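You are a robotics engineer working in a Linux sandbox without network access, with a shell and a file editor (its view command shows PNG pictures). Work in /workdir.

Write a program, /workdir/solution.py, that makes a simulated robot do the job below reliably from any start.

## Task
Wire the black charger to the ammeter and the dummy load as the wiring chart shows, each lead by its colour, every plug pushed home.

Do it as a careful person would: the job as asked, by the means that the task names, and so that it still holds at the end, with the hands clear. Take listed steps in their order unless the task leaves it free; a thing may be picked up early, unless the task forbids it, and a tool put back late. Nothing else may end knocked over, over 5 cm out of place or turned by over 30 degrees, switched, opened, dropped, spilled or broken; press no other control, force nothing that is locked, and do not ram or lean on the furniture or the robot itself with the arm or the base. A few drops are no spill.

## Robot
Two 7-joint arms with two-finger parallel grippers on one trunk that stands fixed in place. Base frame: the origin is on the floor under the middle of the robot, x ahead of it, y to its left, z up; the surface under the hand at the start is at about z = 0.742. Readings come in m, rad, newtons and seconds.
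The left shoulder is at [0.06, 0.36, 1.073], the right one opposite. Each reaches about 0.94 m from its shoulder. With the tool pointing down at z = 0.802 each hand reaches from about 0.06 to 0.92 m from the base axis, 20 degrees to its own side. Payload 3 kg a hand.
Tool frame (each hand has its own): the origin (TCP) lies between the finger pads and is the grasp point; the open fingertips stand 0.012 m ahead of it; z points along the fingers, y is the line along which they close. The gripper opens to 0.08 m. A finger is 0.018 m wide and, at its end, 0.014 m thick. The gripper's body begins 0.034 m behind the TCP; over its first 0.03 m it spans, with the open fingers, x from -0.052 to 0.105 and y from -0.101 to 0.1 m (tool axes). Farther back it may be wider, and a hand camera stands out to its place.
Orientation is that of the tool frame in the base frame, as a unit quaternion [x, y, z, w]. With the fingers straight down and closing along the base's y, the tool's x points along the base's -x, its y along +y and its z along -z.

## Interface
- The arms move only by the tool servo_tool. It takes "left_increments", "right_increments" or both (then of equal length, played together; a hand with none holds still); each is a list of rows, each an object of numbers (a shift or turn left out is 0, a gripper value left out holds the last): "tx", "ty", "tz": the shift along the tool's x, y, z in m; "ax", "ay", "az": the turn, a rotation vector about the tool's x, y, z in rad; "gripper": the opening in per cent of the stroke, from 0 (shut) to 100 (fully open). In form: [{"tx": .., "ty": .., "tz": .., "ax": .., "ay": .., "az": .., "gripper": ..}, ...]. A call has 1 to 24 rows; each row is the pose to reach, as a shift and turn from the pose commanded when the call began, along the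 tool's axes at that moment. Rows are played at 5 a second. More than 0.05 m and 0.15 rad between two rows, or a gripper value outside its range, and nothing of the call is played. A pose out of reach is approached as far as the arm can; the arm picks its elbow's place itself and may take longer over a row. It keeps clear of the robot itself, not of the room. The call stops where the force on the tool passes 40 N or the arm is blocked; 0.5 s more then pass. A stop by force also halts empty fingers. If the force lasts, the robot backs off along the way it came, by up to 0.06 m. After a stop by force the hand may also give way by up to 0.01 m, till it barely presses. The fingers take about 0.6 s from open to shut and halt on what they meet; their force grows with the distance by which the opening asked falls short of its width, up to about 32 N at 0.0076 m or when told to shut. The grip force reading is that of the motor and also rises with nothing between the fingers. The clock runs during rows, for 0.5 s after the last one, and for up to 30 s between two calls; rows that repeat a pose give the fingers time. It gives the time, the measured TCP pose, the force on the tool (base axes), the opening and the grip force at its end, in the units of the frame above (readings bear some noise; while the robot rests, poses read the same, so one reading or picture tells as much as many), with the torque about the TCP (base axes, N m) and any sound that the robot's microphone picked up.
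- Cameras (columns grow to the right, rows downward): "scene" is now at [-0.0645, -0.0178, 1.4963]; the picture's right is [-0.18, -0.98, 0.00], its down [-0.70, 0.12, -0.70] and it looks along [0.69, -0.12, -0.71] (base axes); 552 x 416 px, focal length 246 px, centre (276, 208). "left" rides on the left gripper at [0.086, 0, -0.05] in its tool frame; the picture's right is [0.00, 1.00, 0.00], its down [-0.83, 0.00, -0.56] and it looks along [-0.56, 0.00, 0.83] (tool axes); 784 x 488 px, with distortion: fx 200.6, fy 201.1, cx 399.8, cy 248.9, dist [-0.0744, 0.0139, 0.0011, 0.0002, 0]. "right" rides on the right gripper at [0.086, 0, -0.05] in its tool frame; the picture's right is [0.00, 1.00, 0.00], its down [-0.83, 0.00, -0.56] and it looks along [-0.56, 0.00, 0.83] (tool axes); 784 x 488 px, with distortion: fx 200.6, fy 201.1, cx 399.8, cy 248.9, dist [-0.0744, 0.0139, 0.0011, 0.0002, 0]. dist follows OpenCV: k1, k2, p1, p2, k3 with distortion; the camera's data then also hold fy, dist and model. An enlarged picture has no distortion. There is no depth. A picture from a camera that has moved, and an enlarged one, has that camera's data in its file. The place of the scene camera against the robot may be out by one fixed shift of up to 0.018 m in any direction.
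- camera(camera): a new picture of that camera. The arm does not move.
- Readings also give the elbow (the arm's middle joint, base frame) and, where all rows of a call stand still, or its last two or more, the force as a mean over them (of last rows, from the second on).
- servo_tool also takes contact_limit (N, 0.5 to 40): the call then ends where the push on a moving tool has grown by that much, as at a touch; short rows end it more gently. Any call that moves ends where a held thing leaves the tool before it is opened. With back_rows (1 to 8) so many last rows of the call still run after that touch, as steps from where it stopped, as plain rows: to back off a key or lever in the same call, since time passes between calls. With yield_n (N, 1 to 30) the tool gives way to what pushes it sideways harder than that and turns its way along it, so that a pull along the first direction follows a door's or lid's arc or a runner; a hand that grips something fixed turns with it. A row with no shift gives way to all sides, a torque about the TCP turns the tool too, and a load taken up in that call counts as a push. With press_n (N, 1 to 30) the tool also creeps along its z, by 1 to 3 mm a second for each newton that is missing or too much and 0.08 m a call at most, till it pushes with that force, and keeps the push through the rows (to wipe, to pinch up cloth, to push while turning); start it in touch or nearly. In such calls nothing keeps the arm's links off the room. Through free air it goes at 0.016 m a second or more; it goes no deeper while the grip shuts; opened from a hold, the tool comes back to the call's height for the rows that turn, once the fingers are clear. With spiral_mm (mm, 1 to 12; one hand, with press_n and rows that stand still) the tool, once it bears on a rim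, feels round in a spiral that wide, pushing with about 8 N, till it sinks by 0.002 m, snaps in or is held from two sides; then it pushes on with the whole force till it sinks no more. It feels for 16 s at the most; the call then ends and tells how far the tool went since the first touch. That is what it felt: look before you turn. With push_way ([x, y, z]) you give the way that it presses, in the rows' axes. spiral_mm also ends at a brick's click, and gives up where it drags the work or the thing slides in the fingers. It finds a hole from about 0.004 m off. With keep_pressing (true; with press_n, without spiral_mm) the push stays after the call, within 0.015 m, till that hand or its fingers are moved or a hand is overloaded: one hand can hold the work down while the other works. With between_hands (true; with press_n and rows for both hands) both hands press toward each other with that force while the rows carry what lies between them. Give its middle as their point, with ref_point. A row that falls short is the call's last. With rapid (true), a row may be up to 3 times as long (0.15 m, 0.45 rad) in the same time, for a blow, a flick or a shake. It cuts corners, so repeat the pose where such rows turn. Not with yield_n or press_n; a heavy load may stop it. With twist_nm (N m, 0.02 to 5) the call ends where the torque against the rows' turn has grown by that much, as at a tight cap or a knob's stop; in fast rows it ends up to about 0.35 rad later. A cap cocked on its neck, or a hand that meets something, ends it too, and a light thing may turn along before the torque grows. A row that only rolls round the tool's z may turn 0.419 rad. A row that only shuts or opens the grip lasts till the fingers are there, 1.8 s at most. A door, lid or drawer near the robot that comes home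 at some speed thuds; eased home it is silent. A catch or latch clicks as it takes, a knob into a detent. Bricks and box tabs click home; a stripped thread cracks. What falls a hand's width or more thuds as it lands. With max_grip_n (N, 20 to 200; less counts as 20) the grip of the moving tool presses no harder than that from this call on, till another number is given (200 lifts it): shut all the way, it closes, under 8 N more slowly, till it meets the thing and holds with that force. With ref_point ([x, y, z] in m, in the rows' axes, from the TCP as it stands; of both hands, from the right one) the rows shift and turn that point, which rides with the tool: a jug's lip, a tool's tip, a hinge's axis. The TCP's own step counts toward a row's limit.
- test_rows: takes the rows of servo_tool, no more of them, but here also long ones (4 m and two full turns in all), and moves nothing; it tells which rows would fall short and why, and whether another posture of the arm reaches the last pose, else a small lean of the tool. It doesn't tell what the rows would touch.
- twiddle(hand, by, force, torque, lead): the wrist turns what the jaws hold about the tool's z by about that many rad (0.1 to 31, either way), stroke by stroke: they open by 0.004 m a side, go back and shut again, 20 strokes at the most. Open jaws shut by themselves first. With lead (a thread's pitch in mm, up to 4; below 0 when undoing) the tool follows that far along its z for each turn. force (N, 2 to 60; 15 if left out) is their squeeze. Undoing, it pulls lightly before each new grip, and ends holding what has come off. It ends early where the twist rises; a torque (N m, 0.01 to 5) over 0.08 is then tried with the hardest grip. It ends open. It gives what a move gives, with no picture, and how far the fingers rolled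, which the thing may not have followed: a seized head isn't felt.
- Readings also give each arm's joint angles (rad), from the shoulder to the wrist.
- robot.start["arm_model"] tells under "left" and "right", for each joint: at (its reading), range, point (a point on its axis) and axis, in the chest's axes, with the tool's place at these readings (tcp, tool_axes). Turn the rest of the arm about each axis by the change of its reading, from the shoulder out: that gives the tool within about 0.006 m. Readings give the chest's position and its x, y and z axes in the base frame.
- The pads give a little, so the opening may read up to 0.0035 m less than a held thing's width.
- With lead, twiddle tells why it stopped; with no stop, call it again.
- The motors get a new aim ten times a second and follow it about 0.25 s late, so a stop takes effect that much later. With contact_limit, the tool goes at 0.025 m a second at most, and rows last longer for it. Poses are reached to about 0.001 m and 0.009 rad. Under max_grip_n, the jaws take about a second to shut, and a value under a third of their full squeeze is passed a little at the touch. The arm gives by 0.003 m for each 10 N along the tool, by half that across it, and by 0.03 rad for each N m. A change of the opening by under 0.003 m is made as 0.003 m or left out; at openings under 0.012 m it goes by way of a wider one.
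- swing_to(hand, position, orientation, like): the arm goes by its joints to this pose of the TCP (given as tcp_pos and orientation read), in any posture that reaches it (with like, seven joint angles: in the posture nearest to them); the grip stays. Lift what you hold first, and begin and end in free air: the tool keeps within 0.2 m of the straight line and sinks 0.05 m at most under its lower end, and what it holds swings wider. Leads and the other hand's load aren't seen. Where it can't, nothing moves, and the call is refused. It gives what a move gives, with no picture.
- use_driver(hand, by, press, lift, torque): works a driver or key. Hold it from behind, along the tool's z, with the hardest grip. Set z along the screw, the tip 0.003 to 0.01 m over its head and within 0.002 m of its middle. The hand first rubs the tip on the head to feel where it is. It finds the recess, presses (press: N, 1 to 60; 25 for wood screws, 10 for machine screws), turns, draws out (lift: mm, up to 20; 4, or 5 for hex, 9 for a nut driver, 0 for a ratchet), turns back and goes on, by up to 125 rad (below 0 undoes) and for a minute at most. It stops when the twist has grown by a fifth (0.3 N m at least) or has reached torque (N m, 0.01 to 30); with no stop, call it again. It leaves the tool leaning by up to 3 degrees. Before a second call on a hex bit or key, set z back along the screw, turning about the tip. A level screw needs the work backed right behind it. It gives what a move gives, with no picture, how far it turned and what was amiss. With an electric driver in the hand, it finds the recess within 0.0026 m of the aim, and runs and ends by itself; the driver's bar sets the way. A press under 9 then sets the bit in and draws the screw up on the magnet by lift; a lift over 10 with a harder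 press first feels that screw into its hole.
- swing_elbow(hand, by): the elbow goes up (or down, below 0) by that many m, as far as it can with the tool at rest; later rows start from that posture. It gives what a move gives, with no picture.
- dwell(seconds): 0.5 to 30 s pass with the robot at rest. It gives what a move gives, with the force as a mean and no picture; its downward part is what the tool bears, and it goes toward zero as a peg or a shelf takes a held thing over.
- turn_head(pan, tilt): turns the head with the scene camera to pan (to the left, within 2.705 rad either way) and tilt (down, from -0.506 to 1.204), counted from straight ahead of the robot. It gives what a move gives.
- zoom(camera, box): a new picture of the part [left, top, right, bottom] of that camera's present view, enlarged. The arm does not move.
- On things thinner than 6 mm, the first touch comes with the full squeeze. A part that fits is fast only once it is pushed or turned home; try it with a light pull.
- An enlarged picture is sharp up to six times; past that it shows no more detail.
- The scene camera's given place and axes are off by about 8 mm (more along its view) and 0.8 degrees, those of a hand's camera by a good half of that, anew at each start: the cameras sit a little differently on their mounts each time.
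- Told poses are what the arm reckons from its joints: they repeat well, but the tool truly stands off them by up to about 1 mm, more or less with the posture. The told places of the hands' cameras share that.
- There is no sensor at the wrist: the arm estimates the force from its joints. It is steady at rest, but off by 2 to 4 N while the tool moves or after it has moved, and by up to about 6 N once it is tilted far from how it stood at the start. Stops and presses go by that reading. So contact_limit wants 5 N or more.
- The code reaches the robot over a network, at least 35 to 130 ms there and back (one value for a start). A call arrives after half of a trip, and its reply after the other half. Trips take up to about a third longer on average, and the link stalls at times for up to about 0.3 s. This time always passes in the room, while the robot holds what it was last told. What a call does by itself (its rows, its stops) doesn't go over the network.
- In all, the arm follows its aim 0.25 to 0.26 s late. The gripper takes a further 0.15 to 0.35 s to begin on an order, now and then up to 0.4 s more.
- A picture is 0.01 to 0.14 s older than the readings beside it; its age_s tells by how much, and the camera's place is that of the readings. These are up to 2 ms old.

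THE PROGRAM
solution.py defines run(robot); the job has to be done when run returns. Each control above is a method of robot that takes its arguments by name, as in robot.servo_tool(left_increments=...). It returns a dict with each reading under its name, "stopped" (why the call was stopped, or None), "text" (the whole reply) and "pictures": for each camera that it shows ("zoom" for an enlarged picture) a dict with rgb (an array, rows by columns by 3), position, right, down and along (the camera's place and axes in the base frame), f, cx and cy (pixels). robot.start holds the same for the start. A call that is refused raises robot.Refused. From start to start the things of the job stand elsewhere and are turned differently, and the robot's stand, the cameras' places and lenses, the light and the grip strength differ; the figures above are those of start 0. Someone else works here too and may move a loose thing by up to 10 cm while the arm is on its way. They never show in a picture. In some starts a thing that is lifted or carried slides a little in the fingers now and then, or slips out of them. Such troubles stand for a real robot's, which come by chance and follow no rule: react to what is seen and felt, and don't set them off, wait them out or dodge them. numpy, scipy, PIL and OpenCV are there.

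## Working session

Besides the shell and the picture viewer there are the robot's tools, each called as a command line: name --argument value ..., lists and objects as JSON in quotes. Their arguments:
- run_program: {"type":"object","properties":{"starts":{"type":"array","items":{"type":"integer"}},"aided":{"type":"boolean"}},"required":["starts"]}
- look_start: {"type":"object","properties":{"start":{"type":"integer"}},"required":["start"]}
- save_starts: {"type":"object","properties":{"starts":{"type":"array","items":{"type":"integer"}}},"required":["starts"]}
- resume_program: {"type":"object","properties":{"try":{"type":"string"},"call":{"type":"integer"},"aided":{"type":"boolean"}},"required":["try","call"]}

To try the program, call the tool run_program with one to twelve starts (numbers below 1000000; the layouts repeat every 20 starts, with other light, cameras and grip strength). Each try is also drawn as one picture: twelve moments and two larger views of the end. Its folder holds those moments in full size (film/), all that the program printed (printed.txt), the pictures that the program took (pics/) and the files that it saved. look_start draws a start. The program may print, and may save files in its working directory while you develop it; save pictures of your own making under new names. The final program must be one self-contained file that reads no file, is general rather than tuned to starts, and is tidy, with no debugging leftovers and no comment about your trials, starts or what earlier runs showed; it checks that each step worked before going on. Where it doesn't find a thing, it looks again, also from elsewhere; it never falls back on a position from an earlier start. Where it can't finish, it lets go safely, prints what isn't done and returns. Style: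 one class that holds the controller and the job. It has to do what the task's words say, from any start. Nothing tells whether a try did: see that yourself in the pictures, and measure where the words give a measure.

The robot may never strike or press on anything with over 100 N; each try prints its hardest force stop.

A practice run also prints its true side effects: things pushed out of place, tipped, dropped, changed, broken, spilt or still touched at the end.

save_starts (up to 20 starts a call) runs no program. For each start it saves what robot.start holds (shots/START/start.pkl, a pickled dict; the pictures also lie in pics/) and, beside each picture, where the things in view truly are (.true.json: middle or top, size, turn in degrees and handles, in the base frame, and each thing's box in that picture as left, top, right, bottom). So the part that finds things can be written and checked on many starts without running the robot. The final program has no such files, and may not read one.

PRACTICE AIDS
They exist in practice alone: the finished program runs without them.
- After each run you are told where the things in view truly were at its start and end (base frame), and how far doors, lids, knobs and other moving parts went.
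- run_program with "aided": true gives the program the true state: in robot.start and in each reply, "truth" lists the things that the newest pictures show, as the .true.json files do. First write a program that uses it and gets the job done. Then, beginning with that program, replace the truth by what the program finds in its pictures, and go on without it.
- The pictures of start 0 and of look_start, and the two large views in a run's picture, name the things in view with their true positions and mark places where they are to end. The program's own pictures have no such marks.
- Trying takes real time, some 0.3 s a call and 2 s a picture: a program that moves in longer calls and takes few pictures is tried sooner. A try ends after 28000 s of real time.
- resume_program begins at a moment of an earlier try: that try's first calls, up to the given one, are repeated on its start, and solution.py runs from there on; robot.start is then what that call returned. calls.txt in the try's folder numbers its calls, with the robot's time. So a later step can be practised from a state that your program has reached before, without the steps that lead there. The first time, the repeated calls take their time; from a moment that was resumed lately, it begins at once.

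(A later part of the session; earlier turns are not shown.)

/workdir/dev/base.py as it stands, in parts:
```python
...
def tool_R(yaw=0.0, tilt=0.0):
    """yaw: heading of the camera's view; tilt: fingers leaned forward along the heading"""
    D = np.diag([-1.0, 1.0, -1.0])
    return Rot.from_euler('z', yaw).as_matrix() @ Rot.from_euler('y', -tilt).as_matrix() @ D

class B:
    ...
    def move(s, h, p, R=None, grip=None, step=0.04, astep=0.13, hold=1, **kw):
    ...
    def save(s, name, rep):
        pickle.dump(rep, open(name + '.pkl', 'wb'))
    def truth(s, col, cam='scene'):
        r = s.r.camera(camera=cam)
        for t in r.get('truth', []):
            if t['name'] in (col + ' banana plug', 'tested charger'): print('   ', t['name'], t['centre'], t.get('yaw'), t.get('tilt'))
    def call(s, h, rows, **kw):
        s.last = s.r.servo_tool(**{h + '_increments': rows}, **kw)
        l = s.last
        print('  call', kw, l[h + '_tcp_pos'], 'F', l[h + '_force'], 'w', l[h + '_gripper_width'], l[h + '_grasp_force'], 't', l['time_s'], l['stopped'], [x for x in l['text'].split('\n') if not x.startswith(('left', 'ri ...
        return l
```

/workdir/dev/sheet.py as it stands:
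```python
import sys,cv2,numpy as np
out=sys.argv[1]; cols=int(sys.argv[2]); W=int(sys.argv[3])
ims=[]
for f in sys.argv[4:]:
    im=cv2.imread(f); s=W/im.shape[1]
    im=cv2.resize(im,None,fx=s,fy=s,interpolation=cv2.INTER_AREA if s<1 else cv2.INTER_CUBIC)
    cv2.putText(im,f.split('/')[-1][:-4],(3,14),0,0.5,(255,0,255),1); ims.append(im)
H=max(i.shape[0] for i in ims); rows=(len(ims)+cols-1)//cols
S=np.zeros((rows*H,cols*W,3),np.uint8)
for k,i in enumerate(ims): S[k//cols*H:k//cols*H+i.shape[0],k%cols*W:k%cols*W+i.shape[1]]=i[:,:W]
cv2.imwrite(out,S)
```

View /workdir/pics/s.png

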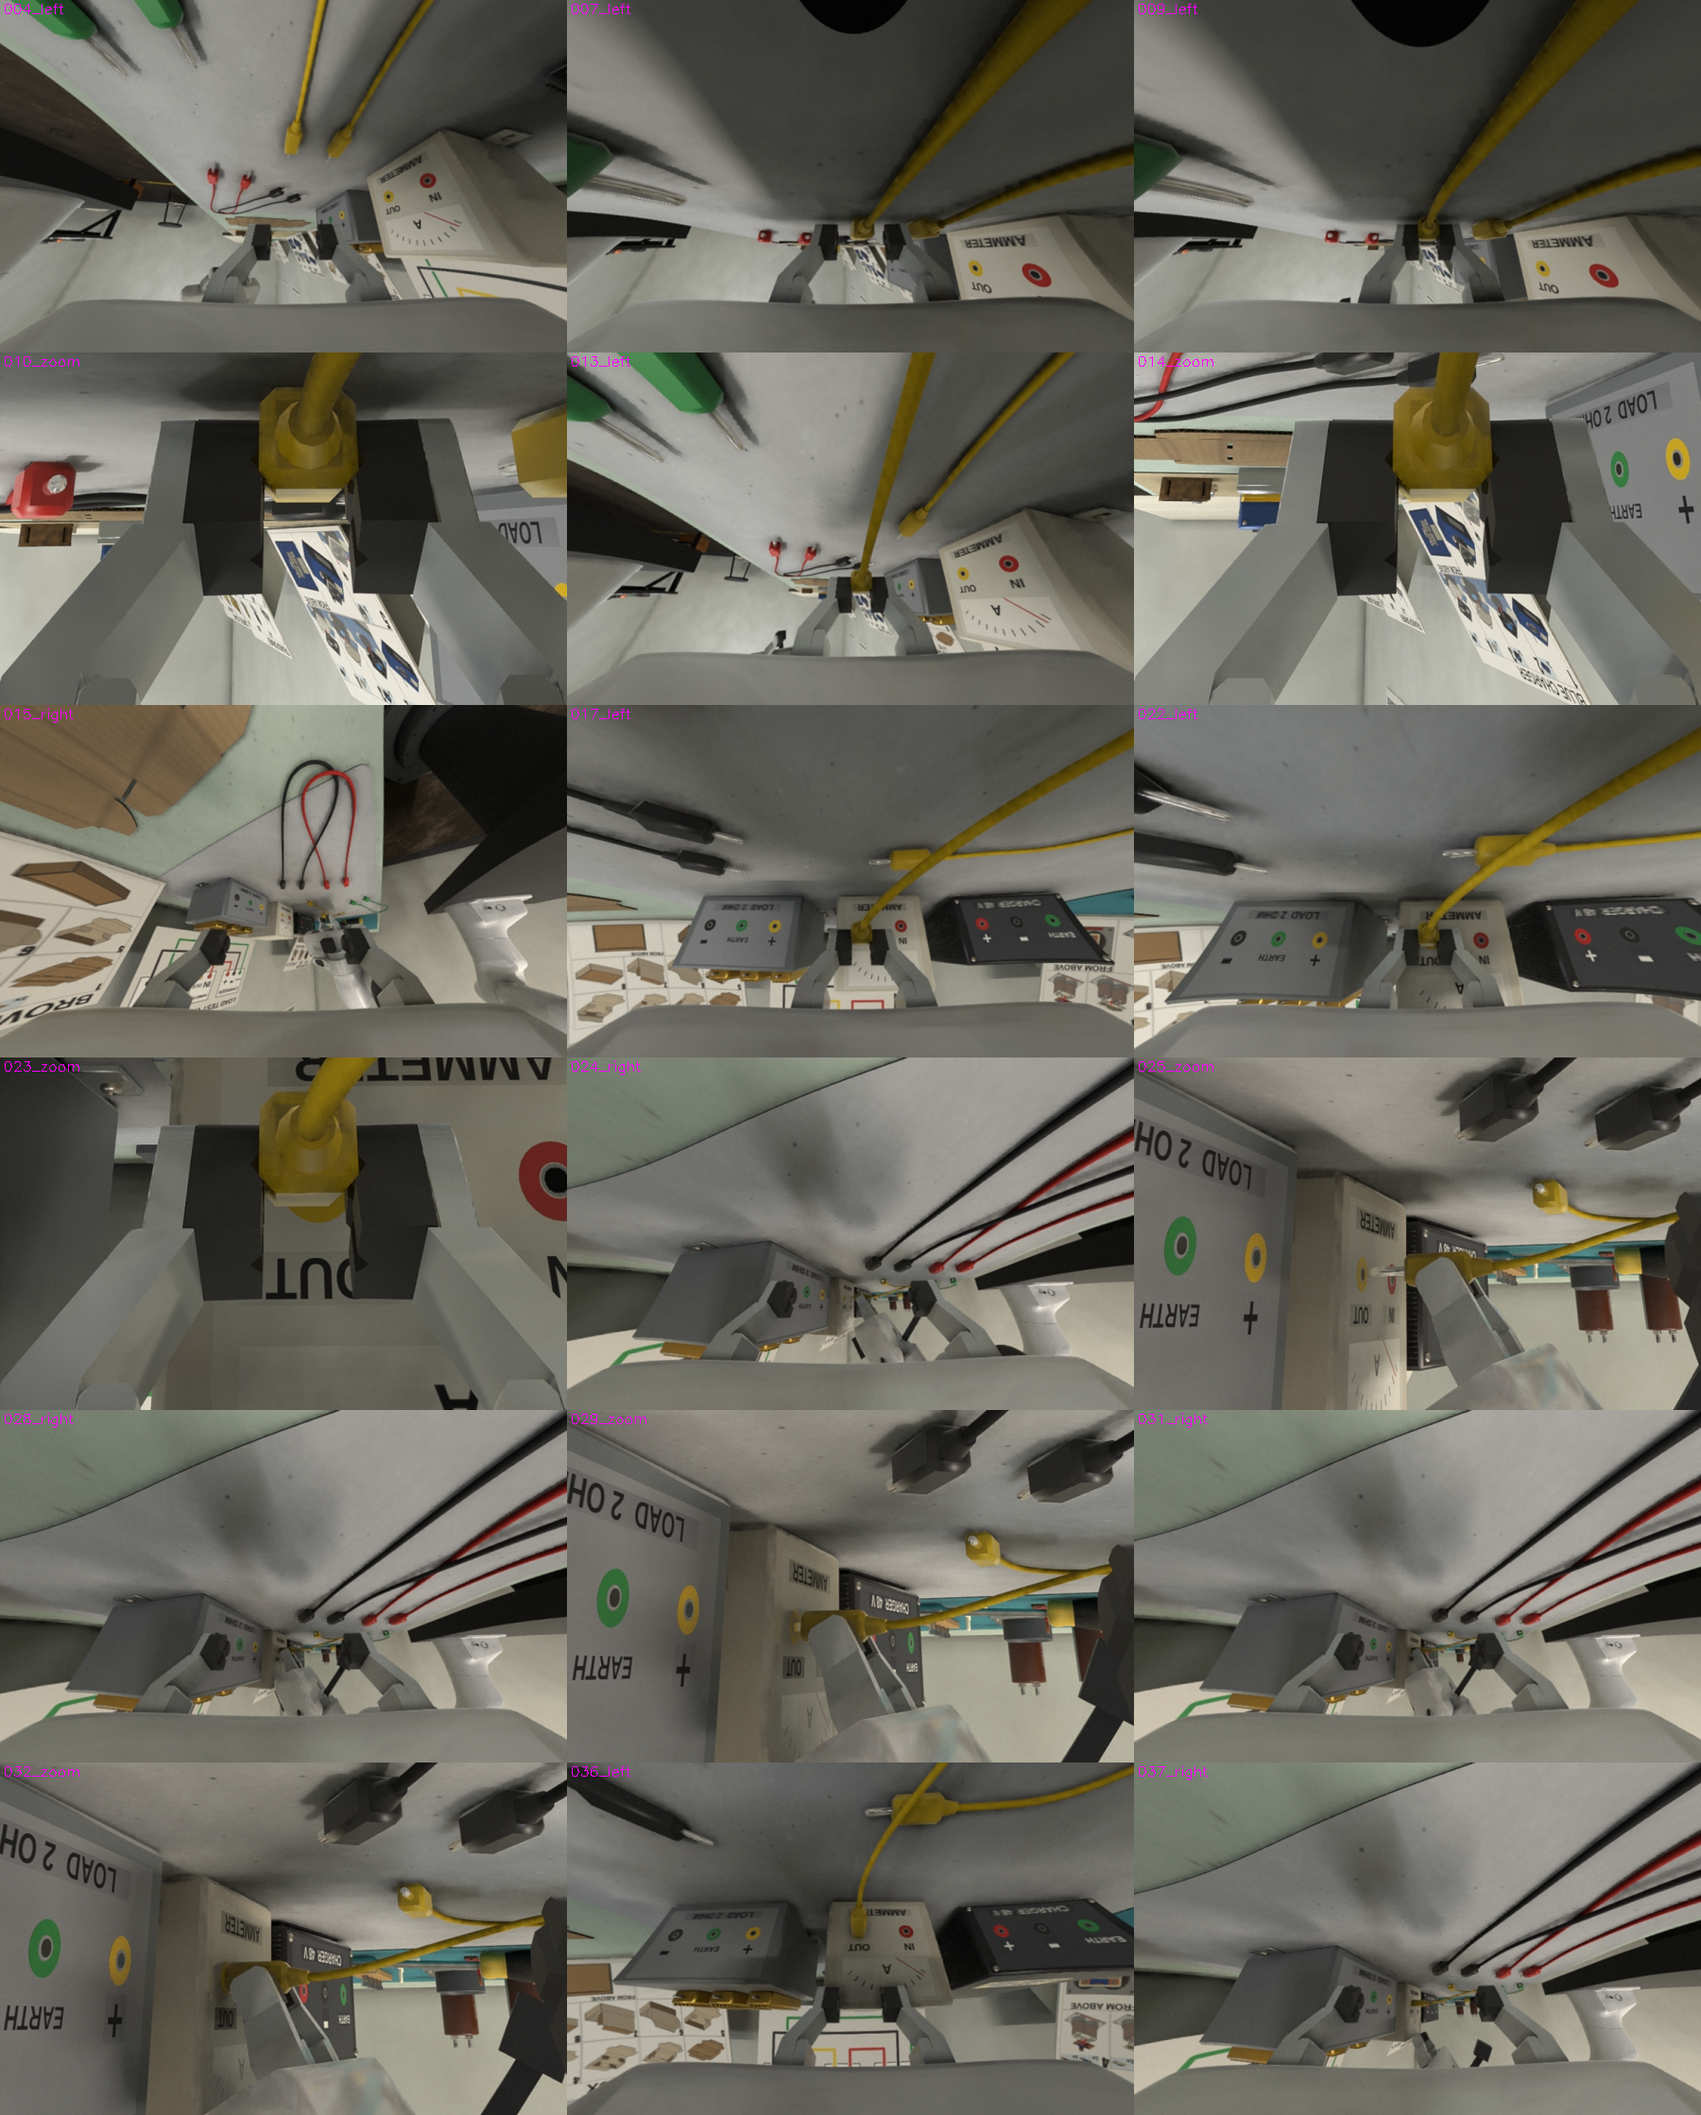

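```bash
cd /workdir; cat dev/base.py > solution.py; cat >> solution.py <<'E'
def run(robot):
    b = B(robot)
    d = np.radians
    psi = d(-76); u = np.array([np.cos(psi), np.sin(psi), 0])
    c = np.array([0.572, -0.073, 0.748])
    g = c + u * (0.0125 - 0.023); g[2] = 0.758
    R = tool_R(psi, d(30))
    b.move('right', [0.5, -0.42, 1.0], tool_R(d(0), d(0)))
    b.move('left', g + [0, 0, 0.08], R, grip=40)
    b.move('left', g + [0, 0, 0.02], R, grip=40)
    b.move('left', g, R, step=0.01)
    b.call('left', [{'gripper': 0}] * 2)
    b.move('left', g + [0, 0, 0.05], R, step=0.02)
    psi = d(7); u = np.array([np.cos(psi), np.sin(psi), 0])
    R = tool_R(psi, d(30))
    S = np.array([0.693, 0.1386 + 0.003, 0.784])
    T = S - u * 0.0385 + [0, 0, 0.0100]
    b.move('left', T - 0.04 * u + [0, 0, 0.02], R, step=0.02)
    b.move('left', T - 0.004 * u, R, step=0.02); b.move('left', T - 0.004 * u, R); b.truth('yellow', 'left')
    way = (R.T @ u).tolist()
    b.call('left', [{}] * 5, press_n=10, spiral_mm=4, push_way=way)
    b.truth('yellow', 'left')
    for n in (12, 15, 18, 21, 24, 27, 30):
        b.call('left', [{}] * 10, press_n=n, push_way=way)
        b.truth('yellow', 'left')
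    for k in range(14):
        t = -np.array(way) * 0.0015
        b.call('left', [dict(tx=t[0], ty=t[1], tz=t[2])] * 3)
    b.truth('yellow', 'left')
E
```

```text
(no output)
```

run_program --starts '[1]' --aided true

```text
start 1: the program ran to its end; ended at 67 s after 41 calls; force stops 0; side effects: wr yellow lead a is still touched; picture: runs/006_start1/film.png
truly, at the start (base frame, m): red test lead middle [0.475, -0.313, 0.744]; red banana plug middle [0.482, -0.163, 0.748], turned -92.0 degrees; red banana plug middle [0.527, -0.172, 0.748], turned -70.0 degrees; black test lead middle [0.52, -0.341, 0.745]; black banana plug middle [0.582, -0.205, 0.748], turned -39.0 degrees; black banana plug middle [0.621, -0.23, 0.748], turned -105.0 degrees; yellow test lead middle [0.579, 0.077, 0.744]; yellow banana plug middle [0.572, -0.073, 0.748], turned -83.0 degrees; yellow banana plug middle [0.618, -0.068, 0.748], turned -84.0 degrees; green test lead middle [0.421, 0.141, 0.742]; green banana plug middle [0.447, -0.007, 0.748], turned -65.0 degrees; green banana plug middle [0.491, 0.008, 0.748], turned -2.0 degrees; nut spinner middle [0.6, 0.312, 0.757], turned 0.0 degrees; brown return box left front ear middle [0.507, -0.5, 0.741], turned to -0.0 degrees (shut 90.0, open 0.0); brown return box left side middle [0.576, -0.499, 0.741], turned to 0.0 degrees (shut 90.0, open 0.0); tested charger middle [0.825, 0.115, 0.786], turned -83.0 degrees
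truly, at the end (base frame, m): red test lead middle [0.475, -0.313, 0.744]; red banana plug middle [0.482, -0.163, 0.748], turned -92.0 degrees; red banana plug middle [0.527, -0.172, 0.748], turned -70.0 degrees; black test lead middle [0.52, -0.341, 0.745]; black banana plug middle [0.582, -0.205, 0.748], turned -39.0 degrees; black banana plug middle [0.621, -0.23, 0.748], turned -105.0 degrees; yellow test lead middle [0.581, 0.114, 0.749]; yellow banana plug middle [0.666, 0.145, 0.781], turned 4.0 degrees; yellow banana plug middle [0.618, -0.068, 0.748], turned -93.0 degrees; green test lead middle [0.421, 0.141, 0.742]; green banana plug middle [0.447, -0.007, 0.748], turned -65.0 degrees; green banana plug middle [0.491, 0.008, 0.748], turned -2.0 degrees; tested charger middle [0.826, 0.117, 0.786], turned -84.0 degrees; nut spinner middle [0.6, 0.312, 0.757], turned 0.0 degrees; cream insulating barrier middle [0.674, 0.405, 0.753], turned -93.0 degrees; brown return box left front ear middle [0.507, -0.5, 0.741], turned to -0.0 degrees (shut 90.0, open 0.0)
truly, parts that move: brown return box left front ear turns from 90 (shut) to 0 (open) degrees: -0 at the start, -0 to -0 on the way, -0 at the end; brown return box left side turns from 90 (shut) to 0 (open) degrees: 0 at the start, 0 to 0 on the way, 0 at the end; brown return box left back ear turns from 90 (shut) to 0 (open) degrees: 0 at the start, 0 to 0 on the way, 0 at the end; brown return box front wall turns from 90 (shut) to 0 (open) degrees: -0 at the start, -0 to -0 on the way, -0 at the end
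    yellow banana plug [0.675, 0.145, 0.781] -1.0 95
    yellow banana plug [0.618, -0.068, 0.748] -92.0 90
    tested charger [0.826, 0.117, 0.786] -84.0 0
  call {'press_n': 24, 'push_way': [-0.8660254037844387, -1.1602915815366664e-18, 0.4999999999999999]} [0.6671, 0.1442, 0.7937] F [-22.2, -2.1, 1.6] w 0.0122 30.5 t 45.4 None []
    yellow banana plug [0.675, 0.145, 0.781] 0.0 95
    yellow banana plug [0.618, -0.068, 0.748] -92.0 90
    tested charger [0.826, 0.117, 0.786] -84.0 0
  call {'press_n': 27, 'push_way': [-0.8660254037844387, -1.1602915815366664e-18, 0.4999999999999999]} [0.6674, 0.1442, 0.7939] F [-27.6, -3.0, 2.8] w 0.0122 30.1 t 48.0 None []
    yellow banana plug [0.675, 0.145, 0.782] -1.0 95
    yellow banana plug [0.618, -0.068, 0.748] -92.0 90
    tested charger [0.826, 0.117, 0.786] -84.0 0
  call {'press_n': 30, 'push_way': [-0.8660254037844387, -1.1602915815366664e-18, 0.4999999999999999]} [0.6696, 0.1445, 0.7945] F [-28.1, -1.7, 3.9] w 0.0122 30.3 t 50.6 None []
    yellow banana plug [0.677, 0.145, 0.782] 7.0 94
    yellow banana plug [0.618, -0.068, 0.748] -92.0 90
    tested charger [0.826, 0.117, 0.786] -84.0 0
  call {} [0.6696, 0.1445, 0.7945] F [-24.3, -2.4, 2.9] w 0.0122 30.0 t 51.8 None []
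  call {} [0.6696, 0.1445, 0.7944] F [-18.8, -1.8, 1.9] w 0.0122 30.0 t 52.9 None []
  call {} [0.6696, 0.1445, 0.7944] F [-15.7, -2.4, 1.0] w 0.0122 29.7 t 54.1 None []
  call {} [0.6696, 0.1445, 0.7944] F [-12.8, -2.8, 0.3] w 0.0122 30.3 t 55.2 None []
  call {} [0.6696, 0.1446, 0.7944] F [-7.0, -3.7, -0.8] w 0.0122 29.8 t 56.4 None []
  call {} [0.6696, 0.1446, 0.7944] F [-4.2, -2.3, -1.4] w 0.0122 30.4 t 57.5 None []
  call {} [0.6696, 0.1446, 0.7944] F [2.2, -3.5, -2.1] w 0.0122 29.9 t 58.6 None []
  call {} [0.6696, 0.1446, 0.7945] F [5.3, -3.8, -2.6] w 0.0122 30.0 t 59.8 None []
  call {} [0.6695, 0.1446, 0.7944] F [10.4, -2.5, -1.6] w 0.0122 29.6 t 60.9 None []
  call {} [0.6695, 0.1446, 0.7944] F [13.3, -2.8, -2.2] w 0.0122 30.1 t 62.0 None []
  call {} [0.6694, 0.1447, 0.7945] F [19.1, -3.9, -3.2] w 0.0122 29.8 t 63.2 None []
  call {} [0.661, 0.1447, 0.7941] F [-0.8, -1.7, -0.7] w 0.0122 30.1 t 64.3 None []
  call {} [0.6602, 0.1447, 0.794] F [0.7, -0.6, -0.8] w 0.0122 30.4 t 65.5 None []
  call {} [0.6582, 0.1439, 0.7936] F [-0.7, 1.0, -1.2] w 0.0122 29.6 t 66.6 None []
    yellow banana plug [0.666, 0.145, 0.781] 4.0 95
    yellow banana plug [0.618, -0.068, 0.748] -93.0 90
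    tested charger [0.826, 0.117, 0.786] -84.0 0
```

```bash
cd /workdir; cat runs/006_start1/printed.txt | cut -c1-260 | grep -v "0.618, -0.068" | sed "s/'push_way': \[[^]]*\]//"
```

```text
right at [ 0.4994 -0.4204  1.0003] err [-0.0006 -0.0004  0.0003] rot 0.0035 F [0.8, 0.1, -0.5] w 0.08 t 1.6
left at [ 0.5696 -0.0624  0.8382] err [0.0001 0.0004 0.0002] rot 0.0034 F [0.0, -0.3, -0.7] w 0.0317 t 4.5
left at [ 0.5691 -0.0624  0.7778] err [-0.0004  0.0004 -0.0002] rot 0.0038 F [-1.6, -1.9, -1.1] w 0.0317 t 5.7
left at [ 0.5698 -0.0632  0.7577] err [ 0.0003 -0.0004 -0.0003] rot 0.006 F [-1.4, -1.5, -0.3] w 0.0317 t 6.8
  call {} [0.5699, -0.0632, 0.7579] F [-1.3, -1.8, 0.3] w 0.0124 30.1 t 8.1 None []
left at [ 0.5688 -0.0631  0.8074] err [-0.0007 -0.0003 -0.0006] rot 0.0028 F [0.0, -0.5, -2.1] w 0.0122 t 9.5
left at [0.6151 0.132  0.8159] err [ 0.     -0.      0.0019] rot 0.0065 F [-0.4, -1.0, -1.8] w 0.0122 t 12.6
left at [0.6508 0.1366 0.7938] err [-0.      0.0002 -0.0002] rot 0.0043 F [-0.7, -0.8, -0.6] w 0.0122 t 13.9
left at [0.6506 0.1366 0.7937] err [-0.0002  0.0002 -0.0003] rot 0.0055 F [-0.7, -0.9, -0.6] w 0.0122 t 14.9
    yellow banana plug [0.661, 0.138, 0.782] 8.0 101
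    tested charger [0.825, 0.115, 0.786] -83.0 0
  call {'press_n': 10, 'spiral_mm': 4, } [0.6638, 0.1438, 0.7931] F [-7.7, -3.5, -3.2] w 0.0122 29.4 t 32.5 None ['the left tool went since the first touch: [0.0071, 0.0069, -0.0001]
    yellow banana plug [0.672, 0.145, 0.781] -1.0 96
    tested charger [0.826, 0.117, 0.786] -84.0 0
  call {'press_n': 12, } [0.6645, 0.1439, 0.7932] F [-13.1, -3.8, -1.8] w 0.0122 30.4 t 35.1 None []
    yellow banana plug [0.673, 0.145, 0.781] -1.0 96
    tested charger [0.826, 0.117, 0.786] -84.0 0
  call {'press_n': 15, } [0.6663, 0.1441, 0.7937] F [-15.7, -3.3, -1.6] w 0.0122 30.4 t 37.7 None []
    yellow banana plug [0.674, 0.145, 0.781] -1.0 95
    tested charger [0.826, 0.117, 0.786] -84.0 0
  call {'press_n': 18, } [0.6666, 0.1441, 0.7938] F [-18.6, -2.8, -0.8] w 0.0122 30.3 t 40.3 None []
    yellow banana plug [0.675, 0.145, 0.781] -1.0 95
    tested charger [0.826, 0.117, 0.786] -84.0 0
  call {'press_n': 21, } [0.6667, 0.1441, 0.7938] F [-19.4, -2.6, 1.1] w 0.0122 30.2 t 42.8 None []
    yellow banana plug [0.675, 0.145, 0.781] -1.0 95
    tested charger [0.826, 0.117, 0.786] -84.0 0
  call {'press_n': 24, } [0.6671, 0.1442, 0.7937] F [-22.2, -2.1, 1.6] w 0.0122 30.5 t 45.4 None []
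    yellow banana plug [0.675, 0.145, 0.781] 0.0 95
    tested charger [0.826, 0.117, 0.786] -84.0 0
  call {'press_n': 27, } [0.6674, 0.1442, 0.7939] F [-27.6, -3.0, 2.8] w 0.0122 30.1 t 48.0 None []
    yellow banana plug [0.675, 0.145, 0.782] -1.0 95
    tested charger [0.826, 0.117, 0.786] -84.0 0
  call {'press_n': 30, } [0.6696, 0.1445, 0.7945] F [-28.1, -1.7, 3.9] w 0.0122 30.3 t 50.6 None []
    yellow banana plug [0.677, 0.145, 0.782] 7.0 94
    tested charger [0.826, 0.117, 0.786] -84.0 0
  call {} [0.6696, 0.1445, 0.7945] F [-24.3, -2.4, 2.9] w 0.0122 30.0 t 51.8 None []
  call {} [0.6696, 0.1445, 0.7944] F [-18.8, -1.8, 1.9] w 0.0122 30.0 t 52.9 None []
  call {} [0.6696, 0.1445, 0.7944] F [-15.7, -2.4, 1.0] w 0.0122 29.7 t 54.1 None []
  call {} [0.6696, 0.1445, 0.7944] F [-12.8, -2.8, 0.3] w 0.0122 30.3 t 55.2 None []
  call {} [0.6696, 0.1446, 0.7944] F [-7.0, -3.7, -0.8] w 0.0122 29.8 t 56.4 None []
  call {} [0.6696, 0.1446, 0.7944] F [-4.2, -2.3, -1.4] w 0.0122 30.4 t 57.5 None []
  call {} [0.6696, 0.1446, 0.7944] F [2.2, -3.5, -2.1] w 0.0122 29.9 t 58.6 None []
  call {} [0.6696, 0.1446, 0.7945] F [5.3, -3.8, -2.6] w 0.0122 30.0 t 59.8 None []
  call {} [0.6695, 0.1446, 0.7944] F [10.4, -2.5, -1.6] w 0.0122 29.6 t 60.9 None []
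  call {} [0.6695, 0.1446, 0.7944] F [13.3, -2.8, -2.2] w 0.0122 30.1 t 62.0 None []
  call {} [0.6694, 0.1447, 0.7945] F [19.1, -3.9, -3.2] w 0.0122 29.8 t 63.2 None []
  call {} [0.661, 0.1447, 0.7941] F [-0.8, -1.7, -0.7] w 0.0122 30.1 t 64.3 None []
  call {} [0.6602, 0.1447, 0.794] F [0.7, -0.6, -0.8] w 0.0122 30.4 t 65.5 None []
  call {} [0.6582, 0.1439, 0.7936] F [-0.7, 1.0, -1.2] w 0.0122 29.6 t 66.6 None []
    yellow banana plug [0.666, 0.145, 0.781] 4.0 95
    tested charger [0.826, 0.117, 0.786] -84.0 0
```

```bash
cd /workdir/runs/006_start1/pics; ls *.png | tr '\n' ' '; grep -n "since the first" ../printed.txt | cut -c200-500; python3 - <<'E'
import cv2,glob,numpy as np
f=sorted(glob.glob('*left.png'))
a=cv2.imread(f[1]); b=cv2.imread(f[-2])
cv2.imwrite('/workdir/pics/s.png',np.hstack([a,cv2.resize(a[260:382,300:496],None,fx=4,fy=4,interpolation=cv2.INTER_CUBIC)]))
E
```

```text
000_left.png 000_right.png 000_scene.png 012_left.png 015_left.png 017_left.png 020_left.png 022_left.png 025_left.png 027_left.png 030_left.png 032_left.png 050_left.png  left tool went since the first touch: [0.0071, 0.0069, -0.0001]']
```

View /workdir/pics/s.png

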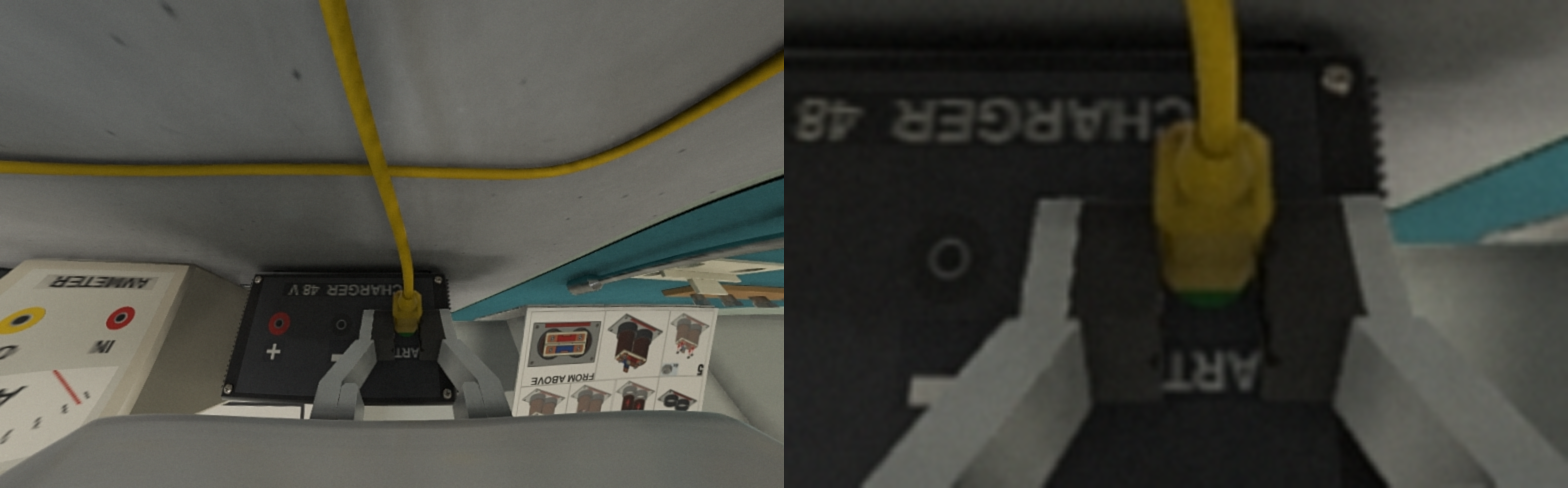

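```bash
cd /workdir; cat dev/base.py > solution.py; cat >> solution.py <<'E'
def run(robot):
    b = B(robot)
    d = np.radians
    b.move('left', [0.42, 0.42, 1.08], tool_R(0, 0), hold=0)
    b.move('right', [0.47, -0.02, 1.05], tool_R(0, 0), hold=1)
    b.save('ov', robot.camera(camera='right'))
    robot.zoom(camera='right', box=[190, 110, 610, 371])
    b.move('right', [0.55, -0.02, 0.92], tool_R(0, d(10)), hold=1)
    robot.camera(camera='right')
    robot.zoom(camera='right', box=[170, 60, 630, 346])
    if abs(robot.start['left_tcp_pos'][0] - 0.5406) < 1e-4:
        for rows in ([dict(ty=0.6), dict(ty=0.6, az=1.5)], [dict(az=1.5), dict(az=3.0), dict(az=4.0)], [dict(az=-1.5), dict(az=-3.0), dict(az=-4.0)], [dict(tz=0.05)]):
            r = robot.test_rows(right_increments=rows); print(r)
E
```

```text
(no output)
```

run_program --starts '[1,8,13,17]' --aided true

```text
start 1: the program ran to its end; ended at 6 s after 11 calls; force stops 0; side effects: none; picture: runs/007_start1/film.png
truly, at the start (base frame, m): red test lead middle [0.475, -0.313, 0.744]; red banana plug middle [0.482, -0.163, 0.748], turned -92.0 degrees; red banana plug middle [0.527, -0.172, 0.748], turned -70.0 degrees; black test lead middle [0.52, -0.341, 0.745]; black banana plug middle [0.582, -0.205, 0.748], turned -39.0 degrees; black banana plug middle [0.621, -0.23, 0.748], turned -105.0 degrees; yellow test lead middle [0.579, 0.077, 0.744]; yellow banana plug middle [0.572, -0.073, 0.748], turned -83.0 degrees; yellow banana plug middle [0.618, -0.068, 0.748], turned -84.0 degrees; green test lead middle [0.421, 0.141, 0.742]; green banana plug middle [0.447, -0.007, 0.748], turned -65.0 degrees; green banana plug middle [0.491, 0.008, 0.748], turned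 -2.0 degrees; nut spinner middle [0.6, 0.312, 0.757], turned 0.0 degrees; brown return box left front ear middle [0.507, -0.5, 0.741], turned to -0.0 degrees (shut 90.0, open 0.0); brown return box left side middle [0.576, -0.499, 0.741], turned to 0.0 degrees (shut 90.0, open 0.0); tested charger middle [0.825, 0.115, 0.786], turned -83.0 degrees
truly, at the end (base frame, m): red test lead middle [0.475, -0.313, 0.744]; red banana plug middle [0.482, -0.163, 0.748], turned -92.0 degrees; red banana plug middle [0.527, -0.172, 0.748], turned -70.0 degrees; black test lead middle [0.52, -0.341, 0.745]; black banana plug middle [0.582, -0.205, 0.748], turned -39.0 degrees; black banana plug middle [0.621, -0.23, 0.748], turned -105.0 degrees; yellow test lead middle [0.579, 0.077, 0.744]; yellow banana plug middle [0.572, -0.073, 0.748], turned -83.0 degrees; yellow banana plug middle [0.618, -0.068, 0.748], turned -84.0 degrees; green test lead middle [0.421, 0.141, 0.742]; green banana plug middle [0.447, -0.007, 0.748], turned -65.0 degrees; green banana plug middle [0.491, 0.008, 0.748], turned -2.0 degrees; tested charger middle [0.825, 0.115, 0.786], turned -83.0 degrees; blue bus bar middle [0.53, 0.405, 0.755], turned 93.0 degrees; red bus bar middle [0.594, 0.405, 0.755], turned -87.0 degrees; nut spinner middle [0.6, 0.312, 0.757], turned 0.0 degrees
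truly, parts that move: brown return box left front ear turns from 90 (shut) to 0 (open) degrees: -0 at the start, -0 to -0 on the way, -0 at the end; brown return box left side turns from 90 (shut) to 0 (open) degrees: 0 at the start, 0 to 0 on the way, 0 at the end
8, -0.411, 0.746], [0.473, -0.418, 0.745], [0.522, -0.197, 0.748], [0.477, -0.188, 0.748]], 'top_z': 0.748}, {'name': 'red banana plug', 'centre': [0.482, -0.163, 0.748], 'size': [0.013, 0.013, 0.056], 'yaw': -92.0, 'tilt': 90, 'foot_top_z': [0.742, 0.755]}, {'name': 'red banana plug', 'centre': [0.527, -0.172, 0.748], 'size': [0.013, 0.013, 0.056], 'yaw': -70.0, 'tilt': 90, 'foot_top_z': [0.742, 0.755]}, {'name': 'black test lead', 'centre': [0.52, -0.341, 0.745], 'corners': [[0.445, -0.412, 0.743], [0.475, -0.436, 0.742], [0.607, -0.252, 0.748], [0.569, -0.228, 0.748]], 'top_z': 0.748}, {'name': 'black banana plug', 'centre': [0.582, -0.205, 0.748], 'size': [0.013, 0.013, 0.056], 'yaw': -39.0, 'tilt': 90, 'foot_top_z': [0.742, 0.755]}, {'name': 'black banana plug', 'centre': [0.621, -0.23, 0.748], 'size': [0.013, 0.013, 0.056], 'yaw': -105.0, 'tilt': 90, 'foot_top_z': [0.742, 0.755]}, {'name': 'yellow test lead', 'centre': [0.579, 0.077, 0.744], 'corners': [[0.55, 0.179, 0.743], [0.569, -0.047, 0.748], [0.615, -0.042, 0.748], [0.585, 0.183, 0.743]], 'top_z': 0.748}, {'name': 'yellow banana plug', 'centre': [0.572, -0.073, 0.748], 'size': [0.013, 0.013, 0.056], 'yaw': -83.0, 'tilt': 90, 'foot_top_z': [0.742, 0.755]}, {'name': 'yellow banana plug', 'centre': [0.618, -0.068, 0.748], 'size': [0.013, 0.013, 0.056], 'yaw': -84.0, 'tilt': 90, 'foot_top_z': [0.742, 0.755]}, {'name': 'green test lead', 'centre': [0.421, 0.141, 0.742], 'corners': [[0.37, 0.233, 0.736], [0.439, 0.018, 0.748], [0.482, 0.033, 0.748], [0.403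, 0.245, 0.742]], 'top_z': 0.748}, {'name': 'green banana plug', 'centre': [0.447, -0.007, 0.748], 'size': [0.013, 0.013, 0.056], 'yaw': -65.0, 'tilt': 90, 'foot_top_z': [0.742, 0.755]}, {'name': 'green banana plug', 'centre': [0.491, 0.008, 0.748], 'size': [0.013, 0.013, 0.056], 'yaw': -2.0, 'tilt': 90, 'foot_top_z': [0.742, 0.755]}, {'name': 'tested charger', 'centre': [0.825, 0.115, 0.786], 'size': [0.15, 0.255, 0.089], 'yaw': -83.0, 'tilt': 0, 'foot_top_z': [0.742, 0.831]}, {'name': 'blue bus bar', 'centre': [0.53, 0.405, 0.755], 'size': [0.082, 0.014, 0.027], 'yaw': 93.0, 'tilt': 0, 'foot_top_z': [0.742, 0.769]}, {'name': 'red bus bar', 'centre': [0.594, 0.405, 0.755], 'size': [0.082, 0.014, 0.027], 'yaw': -87.0, 'tilt': 0, 'foot_top_z': [0.742, 0.769]}, {'name': 'nut spinner', 'centre': [0.6, 0.312, 0.757], 'size': [0.229, 0.034, 0.03], 'yaw': 0.0, 'tilt': 0, 'foot_top_z': [0.742, 0.772], 'handles': [[0.531, 0.312, 0.756]]}], 'pictures': {}}

start 8: the program ran to its end; ended at 6 s after 7 calls; force stops 0; side effects: none; picture: runs/007_start8/film.png
truly, at the start (base frame, m): red test lead middle [0.405, -0.127, 0.744]; red banana plug middle [0.392, 0.023, 0.748], turned -93.0 degrees; red banana plug middle [0.438, 0.02, 0.748], turned -95.0 degrees; black test lead middle [0.59, -0.233, 0.744]; black banana plug middle [0.509, -0.106, 0.748], turned -72.0 degrees; black banana plug middle [0.551, -0.088, 0.748], turned -74.0 degrees; yellow test lead middle [0.62, 0.238, 0.744]; yellow banana plug middle [0.508, 0.138, 0.748], turned -129.0 degrees; yellow banana plug middle [0.544, 0.109, 0.748], turned -130.0 degrees; green test lead middle [0.497, 0.397, 0.744]; green banana plug middle [0.498, 0.247, 0.748], turned -88.0 degrees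; green banana plug middle [0.544, 0.254, 0.748], turned -84.0 degrees; tested charger middle [0.725, 0.246, 0.786], turned -86.0 degrees; nut spinner middle [0.556, 0.452, 0.758], turned 1.0 degrees; brown return box left side middle [0.526, -0.349, 0.741], turned to 0.0 degrees (shut 90.0, open 0.0); brown return box left back ear middle [0.593, -0.35, 0.741], turned to 0.0 degrees (shut 90.0, open 0.0)
truly, at the end (base frame, m): red test lead middle [0.405, -0.127, 0.744]; red banana plug middle [0.392, 0.023, 0.748], turned -93.0 degrees; red banana plug middle [0.438, 0.02, 0.748], turned -95.0 degrees; black test lead middle [0.59, -0.233, 0.744]; black banana plug middle [0.509, -0.106, 0.748], turned -72.0 degrees; black banana plug middle [0.551, -0.088, 0.748], turned -74.0 degrees; yellow test lead middle [0.62, 0.238, 0.744]; yellow banana plug middle [0.508, 0.138, 0.748], turned -129.0 degrees; yellow banana plug middle [0.544, 0.109, 0.748], turned -130.0 degrees; green test lead middle [0.497, 0.397, 0.744]; green banana plug middle [0.498, 0.247, 0.748], turned -88.0 degrees; green banana plug middle [0.544, 0.254, 0.748], turned -84.0 degrees; tested charger middle [0.725, 0.246, 0.786], turned -86.0 degrees; nut spinner middle [0.556, 0.452, 0.758], turned 1.0 degrees; blue bus bar middle [0.48, 0.555, 0.755], turned 93.0 degrees; brown return box left side middle [0.526, -0.349, 0.741], turned to 0.0 degrees (shut 90.0, open 0.0)
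truly, parts that move: brown return box left side turns from 90 (shut) to 0 (open) degrees: 0 at the start, 0 to 0 on the way, 0 at the end; brown return box left back ear turns from 90 (shut) to 0 (open) degrees: 0 at the start, 0 to 0 on the way, 0 at the end
left at [0.4194 0.42   1.0797] err [-0.0006  0.     -0.0003] rot 0.0045 F [1.8, -0.8, 0.0] w 0.08 t 2.0
right at [ 0.4697 -0.0197  1.05  ] err [-0.0003  0.0003  0.    ] rot 0.002 F [-0.5, -1.1, 0.2] w 0.08 t 4.3
right at [ 0.55   -0.02    0.9201] err [0.     0.     0.0001] rot 0.0023 F [-1.4, -2.4, 0.5] w 0.08 t 6.2

start 13: the program ran to its end; ended at 6 s after 7 calls; force stops 0; side effects: none; picture: runs/007_start13/film.png
truly, at the start (base frame, m): red test lead middle [0.408, -0.208, 0.744]; red banana plug middle [0.405, -0.058, 0.748], turned -96.0 degrees; red banana plug middle [0.45, -0.064, 0.748], turned -99.0 degrees; black test lead middle [0.58, -0.167, 0.744]; black banana plug middle [0.588, -0.033, 0.748], turned -76.0 degrees; black banana plug middle [0.633, -0.024, 0.748], turned -83.0 degrees; yellow test lead middle [0.67, 0.213, 0.744]; yellow banana plug middle [0.578, 0.094, 0.748], turned -119.0 degrees; yellow banana plug middle [0.618, 0.072, 0.748], turned -119.0 degrees; green test lead middle [0.384, 0.171, 0.744]; green banana plug middle [0.4, 0.021, 0.748], turned -34.0 degrees; green banana plug middle [0.445, 0.033, 0.748], turned -43.0 degrees; brown return box left back ear middle [0.593, -0.4, 0.741], turned to 0.0 degrees (shut 90.0, open 0.0); brown return box left lid wing middle [0.659, -0.41, 0.741], turned to 0.0 degrees (shut 90.0, open 0.0); brown return box left side middle [0.526, -0.399, 0.741], turned to 0.0 degrees (shut 90.0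, open 0.0); brown return box left front ear middle [0.457, -0.4, 0.741], turned to -0.0 degrees (shut 90.0, open 0.0)
truly, at the end (base frame, m): red test lead middle [0.408, -0.208, 0.744]; red banana plug middle [0.405, -0.058, 0.748], turned -96.0 degrees; red banana plug middle [0.45, -0.064, 0.748], turned -99.0 degrees; black test lead middle [0.58, -0.167, 0.744]; black banana plug middle [0.588, -0.033, 0.748], turned -76.0 degrees; black banana plug middle [0.633, -0.024, 0.748], turned -83.0 degrees; yellow test lead middle [0.67, 0.213, 0.744]; yellow banana plug middle [0.578, 0.094, 0.748], turned -119.0 degrees; yellow banana plug middle [0.618, 0.072, 0.748], turned -119.0 degrees; green test lead middle [0.384, 0.171, 0.744]; green banana plug middle [0.4, 0.021, 0.748], turned -34.0 degrees; green banana plug middle [0.445, 0.033, 0.748], turned -43.0 degrees; blue bus bar middle [0.48, 0.505, 0.755], turned 93.0 degrees; nut spinner middle [0.55, 0.412, 0.757], turned 0.0 degrees; red bus bar middle [0.544, 0.505, 0.755], turned -87.0 degrees; tested charger middle [0.836, 0.211, 0.785], turned -81.0 degrees
truly, parts that move: brown return box left back ear turns from 90 (shut) to 0 (open) degrees: 0 at the start, 0 to 0 on the way, 0 at the end; brown return box left lid wing turns from 90 (shut) to 0 (open) degrees: 0 at the start, 0 to 0 on the way, 0 at the end; brown return box left side turns from 90 (shut) to 0 (open) degrees: 0 at the start, 0 to 0 on the way, 0 at the end; brown return box left front ear turns from 90 (shut) to 0 (open) degrees: -0 at the start, -0 to -0 on the way, -0 at the end
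left at [0.4197 0.4205 1.0799] err [-0.0003  0.0005 -0.0001] rot 0.0057 F [0.8, -2.0, 0.6] w 0.08 t 1.8
right at [ 0.4693 -0.0198  1.05  ] err [-0.0007  0.0002  0.    ] rot 0.0 F [-0.6, -1.9, -1.1] w 0.08 t 4.2
right at [ 0.5506 -0.0202  0.9201] err [ 0.0006 -0.0002  0.0001] rot 0.0028 F [-1.0, -0.1, -1.2] w 0.08 t 6.0

start 17: the program ran to its end; ended at 6 s after 7 calls; force stops 0; side effects: none; picture: runs/007_start17/film.png
truly, at the start (base frame, m): red test lead middle [0.583, -0.265, 0.744]; red banana plug middle [0.501, -0.139, 0.748], turned -72.0 degrees; red banana plug middle [0.543, -0.12, 0.748], turned -83.0 degrees; black test lead middle [0.682, -0.237, 0.744]; black banana plug middle [0.599, -0.117, 0.748], turned -55.0 degrees; black banana plug middle [0.637, -0.092, 0.748], turned -64.0 degrees; yellow test lead middle [0.623, 0.203, 0.744]; yellow banana plug middle [0.631, 0.064, 0.748], turned -96.0 degrees; yellow banana plug middle [0.676, 0.059, 0.748], turned -93.0 degrees; green test lead middle [0.513, 0.216, 0.744]; green banana plug middle [0.488, 0.093, 0.748], turned -127.0 degrees; green banana plug middle [0.526, 0.067, 0.748], turned -120.0 degrees; nut spinner middle [0.599, 0.412, 0.757], turned 0.0 degrees; tested charger middle [0.786, 0.228, 0.786], turned -77.0 degrees; brown return box left front ear middle [0.507, -0.399, 0.741], turned to -0.0 degrees (shut 90.0, open 0.0); brown return box left side middle [0.576, -0.399, 0.741], turned to 0.0 degrees (shut 90.0, open 0.0)
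truly, at the end (base frame, m): red test lead middle [0.583, -0.265, 0.744]; red banana plug middle [0.501, -0.139, 0.748], turned -72.0 degrees; red banana plug middle [0.543, -0.12, 0.748], turned -83.0 degrees; black test lead middle [0.682, -0.237, 0.744]; black banana plug middle [0.599, -0.117, 0.748], turned -55.0 degrees; black banana plug middle [0.637, -0.092, 0.748], turned -64.0 degrees; yellow test lead middle [0.623, 0.203, 0.744]; yellow banana plug middle [0.631, 0.064, 0.748], turned -96.0 degrees; yellow banana plug middle [0.676, 0.059, 0.748], turned -93.0 degrees; green test lead middle [0.513, 0.216, 0.744]; green banana plug middle [0.488, 0.093, 0.748], turned -127.0 degrees; green banana plug middle [0.526, 0.067, 0.748], turned -120.0 degrees; blue bus bar middle [0.529, 0.505, 0.755], turned 93.0 degrees; tested charger middle [0.786, 0.228, 0.786], turned -77.0 degrees; nut spinner middle [0.599, 0.412, 0.757], turned 0.0 degrees; red bus bar middle [0.594, 0.505, 0.755], turned -87.0 degrees
truly, parts that move: brown return box left front ear turns from 90 (shut) to 0 (open) degrees: -0 at the start, -0 to -0 on the way, -0 at the end; brown return box left side turns from 90 (shut) to 0 (open) degrees: 0 at the start, 0 to 0 on the way, 0 at the end
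left at [0.42   0.4205 1.0797] err [ 0.      0.0005 -0.0003] rot 0.004 F [-0.5, -0.7, -1.0] w 0.08 t 1.8
right at [ 0.4694 -0.0201  1.0504] err [-0.0006 -0.0001  0.0004] rot 0.0035 F [-1.8, 0.2, 1.6] w 0.08 t 3.6
right at [ 0.5503 -0.0194  0.9207] err [0.0003 0.0006 0.0007] rot 0.0033 F [-0.7, -1.0, -1.0] w 0.08 t 5.4
```

```bash
cd /workdir; ls runs; cut -c1-900 runs/007_start1/printed.txt
```

```text
002_start1
003_start1
004_start1
005_start1
006_start1
007_start1
007_start13
007_start17
007_start8
left at [0.4198 0.4201 1.0797] err [-0.0002  0.0001 -0.0003] rot 0.0045 F [1.0, -1.7, 0.3] w 0.08 t 2.1
right at [ 0.4697 -0.0194  1.0502] err [-0.0003  0.0006  0.0002] rot 0.0 F [0.7, 0.5, -0.6] w 0.08 t 4.5
right at [ 0.5506 -0.0209  0.9198] err [ 0.0006 -0.0009 -0.0002] rot 0.0057 F [-0.5, -1.3, 0.1] w 0.08 t 6.2
{'stopped': None, 'text': 'right hand would fall short: row 1, 2 (row 1: the arm is stretched; short by 0.276 m and 0.0 rad; no clear posture reaches the last pose from here)', 'right hand would fall short': 'row 1, 2 (row 1: the arm is stretched; short by 0.276 m and 0.0 rad; no clear posture reaches the last pose from here)', 'truth': [{'name': 'red test lead', 'centre': [0.475, -0.313, 0.744], 'corners': [[0.438, -0.411, 0.746], [0.473, -0.418, 0.745], [0.522, -0.197, 0.748], [0.477, -0.188, 0.748]], 'top_z': 0.748}, {'name': 'red banana plug', 'centre': [0.482, -0.163, 0.748], 'size': [0.013, 0.013, 0.056], 'yaw': -92.0, 'tilt': 90, 'foot_top_z': [0.742, 0.755]}, {'name': 'red banana plug', 'centre': [0.527, -0.172, 0.748], 'size': [0.013, 0.013, 0.056], 'yaw': -70.0, 'tilt': 90, 'foot_top_z': [0.742, 0.755]}, {'name': 'black test lead', 'centre': [0.52, -0.341, 0.745], 'corners': [[
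{'stopped': None, 'text': 'right hand would fall short: row 2, 3 (row 2: joint 7 at its end (1 is at the shoulder); short by 0.0 m and 0.785 rad; another posture of the arm reaches the last pose)', 'right hand would fall short': 'row 2, 3 (row 2: joint 7 at its end (1 is at the shoulder); short by 0.0 m and 0.785 rad; another posture of the arm reaches the last pose)', 'truth': [{'name': 'red test lead', 'centre': [0.475, -0.313, 0.744], 'corners': [[0.438, -0.411, 0.746], [0.473, -0.418, 0.745], [0.522, -0.197, 0.748], [0.477, -0.188, 0.748]], 'top_z': 0.748}, {'name': 'red banana plug', 'centre': [0.482, -0.163, 0.748], 'size': [0.013, 0.013, 0.056], 'yaw': -92.0, 'tilt': 90, 'foot_top_z': [0.742, 0.755]}, {'name': 'red banana plug', 'centre': [0.527, -0.172, 0.748], 'size': [0.013, 0.013, 0.056], 'yaw': -70.0, 'tilt': 90, 'foot_top_z': [0.742, 0.755]}, {'name': 'black test lead', 'cen
{'stopped': None, 'text': 'every row is in reach', 'every row is in reach': '', 'truth': [{'name': 'red test lead', 'centre': [0.475, -0.313, 0.744], 'corners': [[0.438, -0.411, 0.746], [0.473, -0.418, 0.745], [0.522, -0.197, 0.748], [0.477, -0.188, 0.748]], 'top_z': 0.748}, {'name': 'red banana plug', 'centre': [0.482, -0.163, 0.748], 'size': [0.013, 0.013, 0.056], 'yaw': -92.0, 'tilt': 90, 'foot_top_z': [0.742, 0.755]}, {'name': 'red banana plug', 'centre': [0.527, -0.172, 0.748], 'size': [0.013, 0.013, 0.056], 'yaw': -70.0, 'tilt': 90, 'foot_top_z': [0.742, 0.755]}, {'name': 'black test lead', 'centre': [0.52, -0.341, 0.745], 'corners': [[0.445, -0.412, 0.743], [0.475, -0.436, 0.742], [0.607, -0.252, 0.748], [0.569, -0.228, 0.748]], 'top_z': 0.748}, {'name': 'black banana plug', 'centre': [0.582, -0.205, 0.748], 'size': [0.013, 0.013, 0.056], 'yaw': -39.0, 'tilt': 90, 'foot_top_z': [0
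{'stopped': None, 'text': 'every row is in reach', 'every row is in reach': '', 'truth': [{'name': 'red test lead', 'centre': [0.475, -0.313, 0.744], 'corners': [[0.438, -0.411, 0.746], [0.473, -0.418, 0.745], [0.522, -0.197, 0.748], [0.477, -0.188, 0.748]], 'top_z': 0.748}, {'name': 'red banana plug', 'centre': [0.482, -0.163, 0.748], 'size': [0.013, 0.013, 0.056], 'yaw': -92.0, 'tilt': 90, 'foot_top_z': [0.742, 0.755]}, {'name': 'red banana plug', 'centre': [0.527, -0.172, 0.748], 'size': [0.013, 0.013, 0.056], 'yaw': -70.0, 'tilt': 90, 'foot_top_z': [0.742, 0.755]}, {'name': 'black test lead', 'centre': [0.52, -0.341, 0.745], 'corners': [[0.445, -0.412, 0.743], [0.475, -0.436, 0.742], [0.607, -0.252, 0.748], [0.569, -0.228, 0.748]], 'top_z': 0.748}, {'name': 'black banana plug', 'centre': [0.582, -0.205, 0.748], 'size': [0.013, 0.013, 0.056], 'yaw': -39.0, 'tilt': 90, 'foot_top_z': [0
```

```bash
cd /workdir/runs; ls 007_start8/pics | tr '\n' ' '; python3 /workdir/dev/sheet.py /workdir/pics/s.png 2 784 007_start8/pics/003_right.png 007_start8/pics/004_zoom.png 007_start13/pics/003_right.png 007_start13/pics/004_zoom.png 007_start17/pics/003_right.png 007_start17/pics/004_zoom.png
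```

```text
000_left.json 000_left.png 000_right.json 000_right.png 000_scene.json 000_scene.png 003_right.json 003_right.png 004_zoom.json 004_zoom.png 007_right.json 007_right.png 008_zoom.json 008_zoom.png 
```

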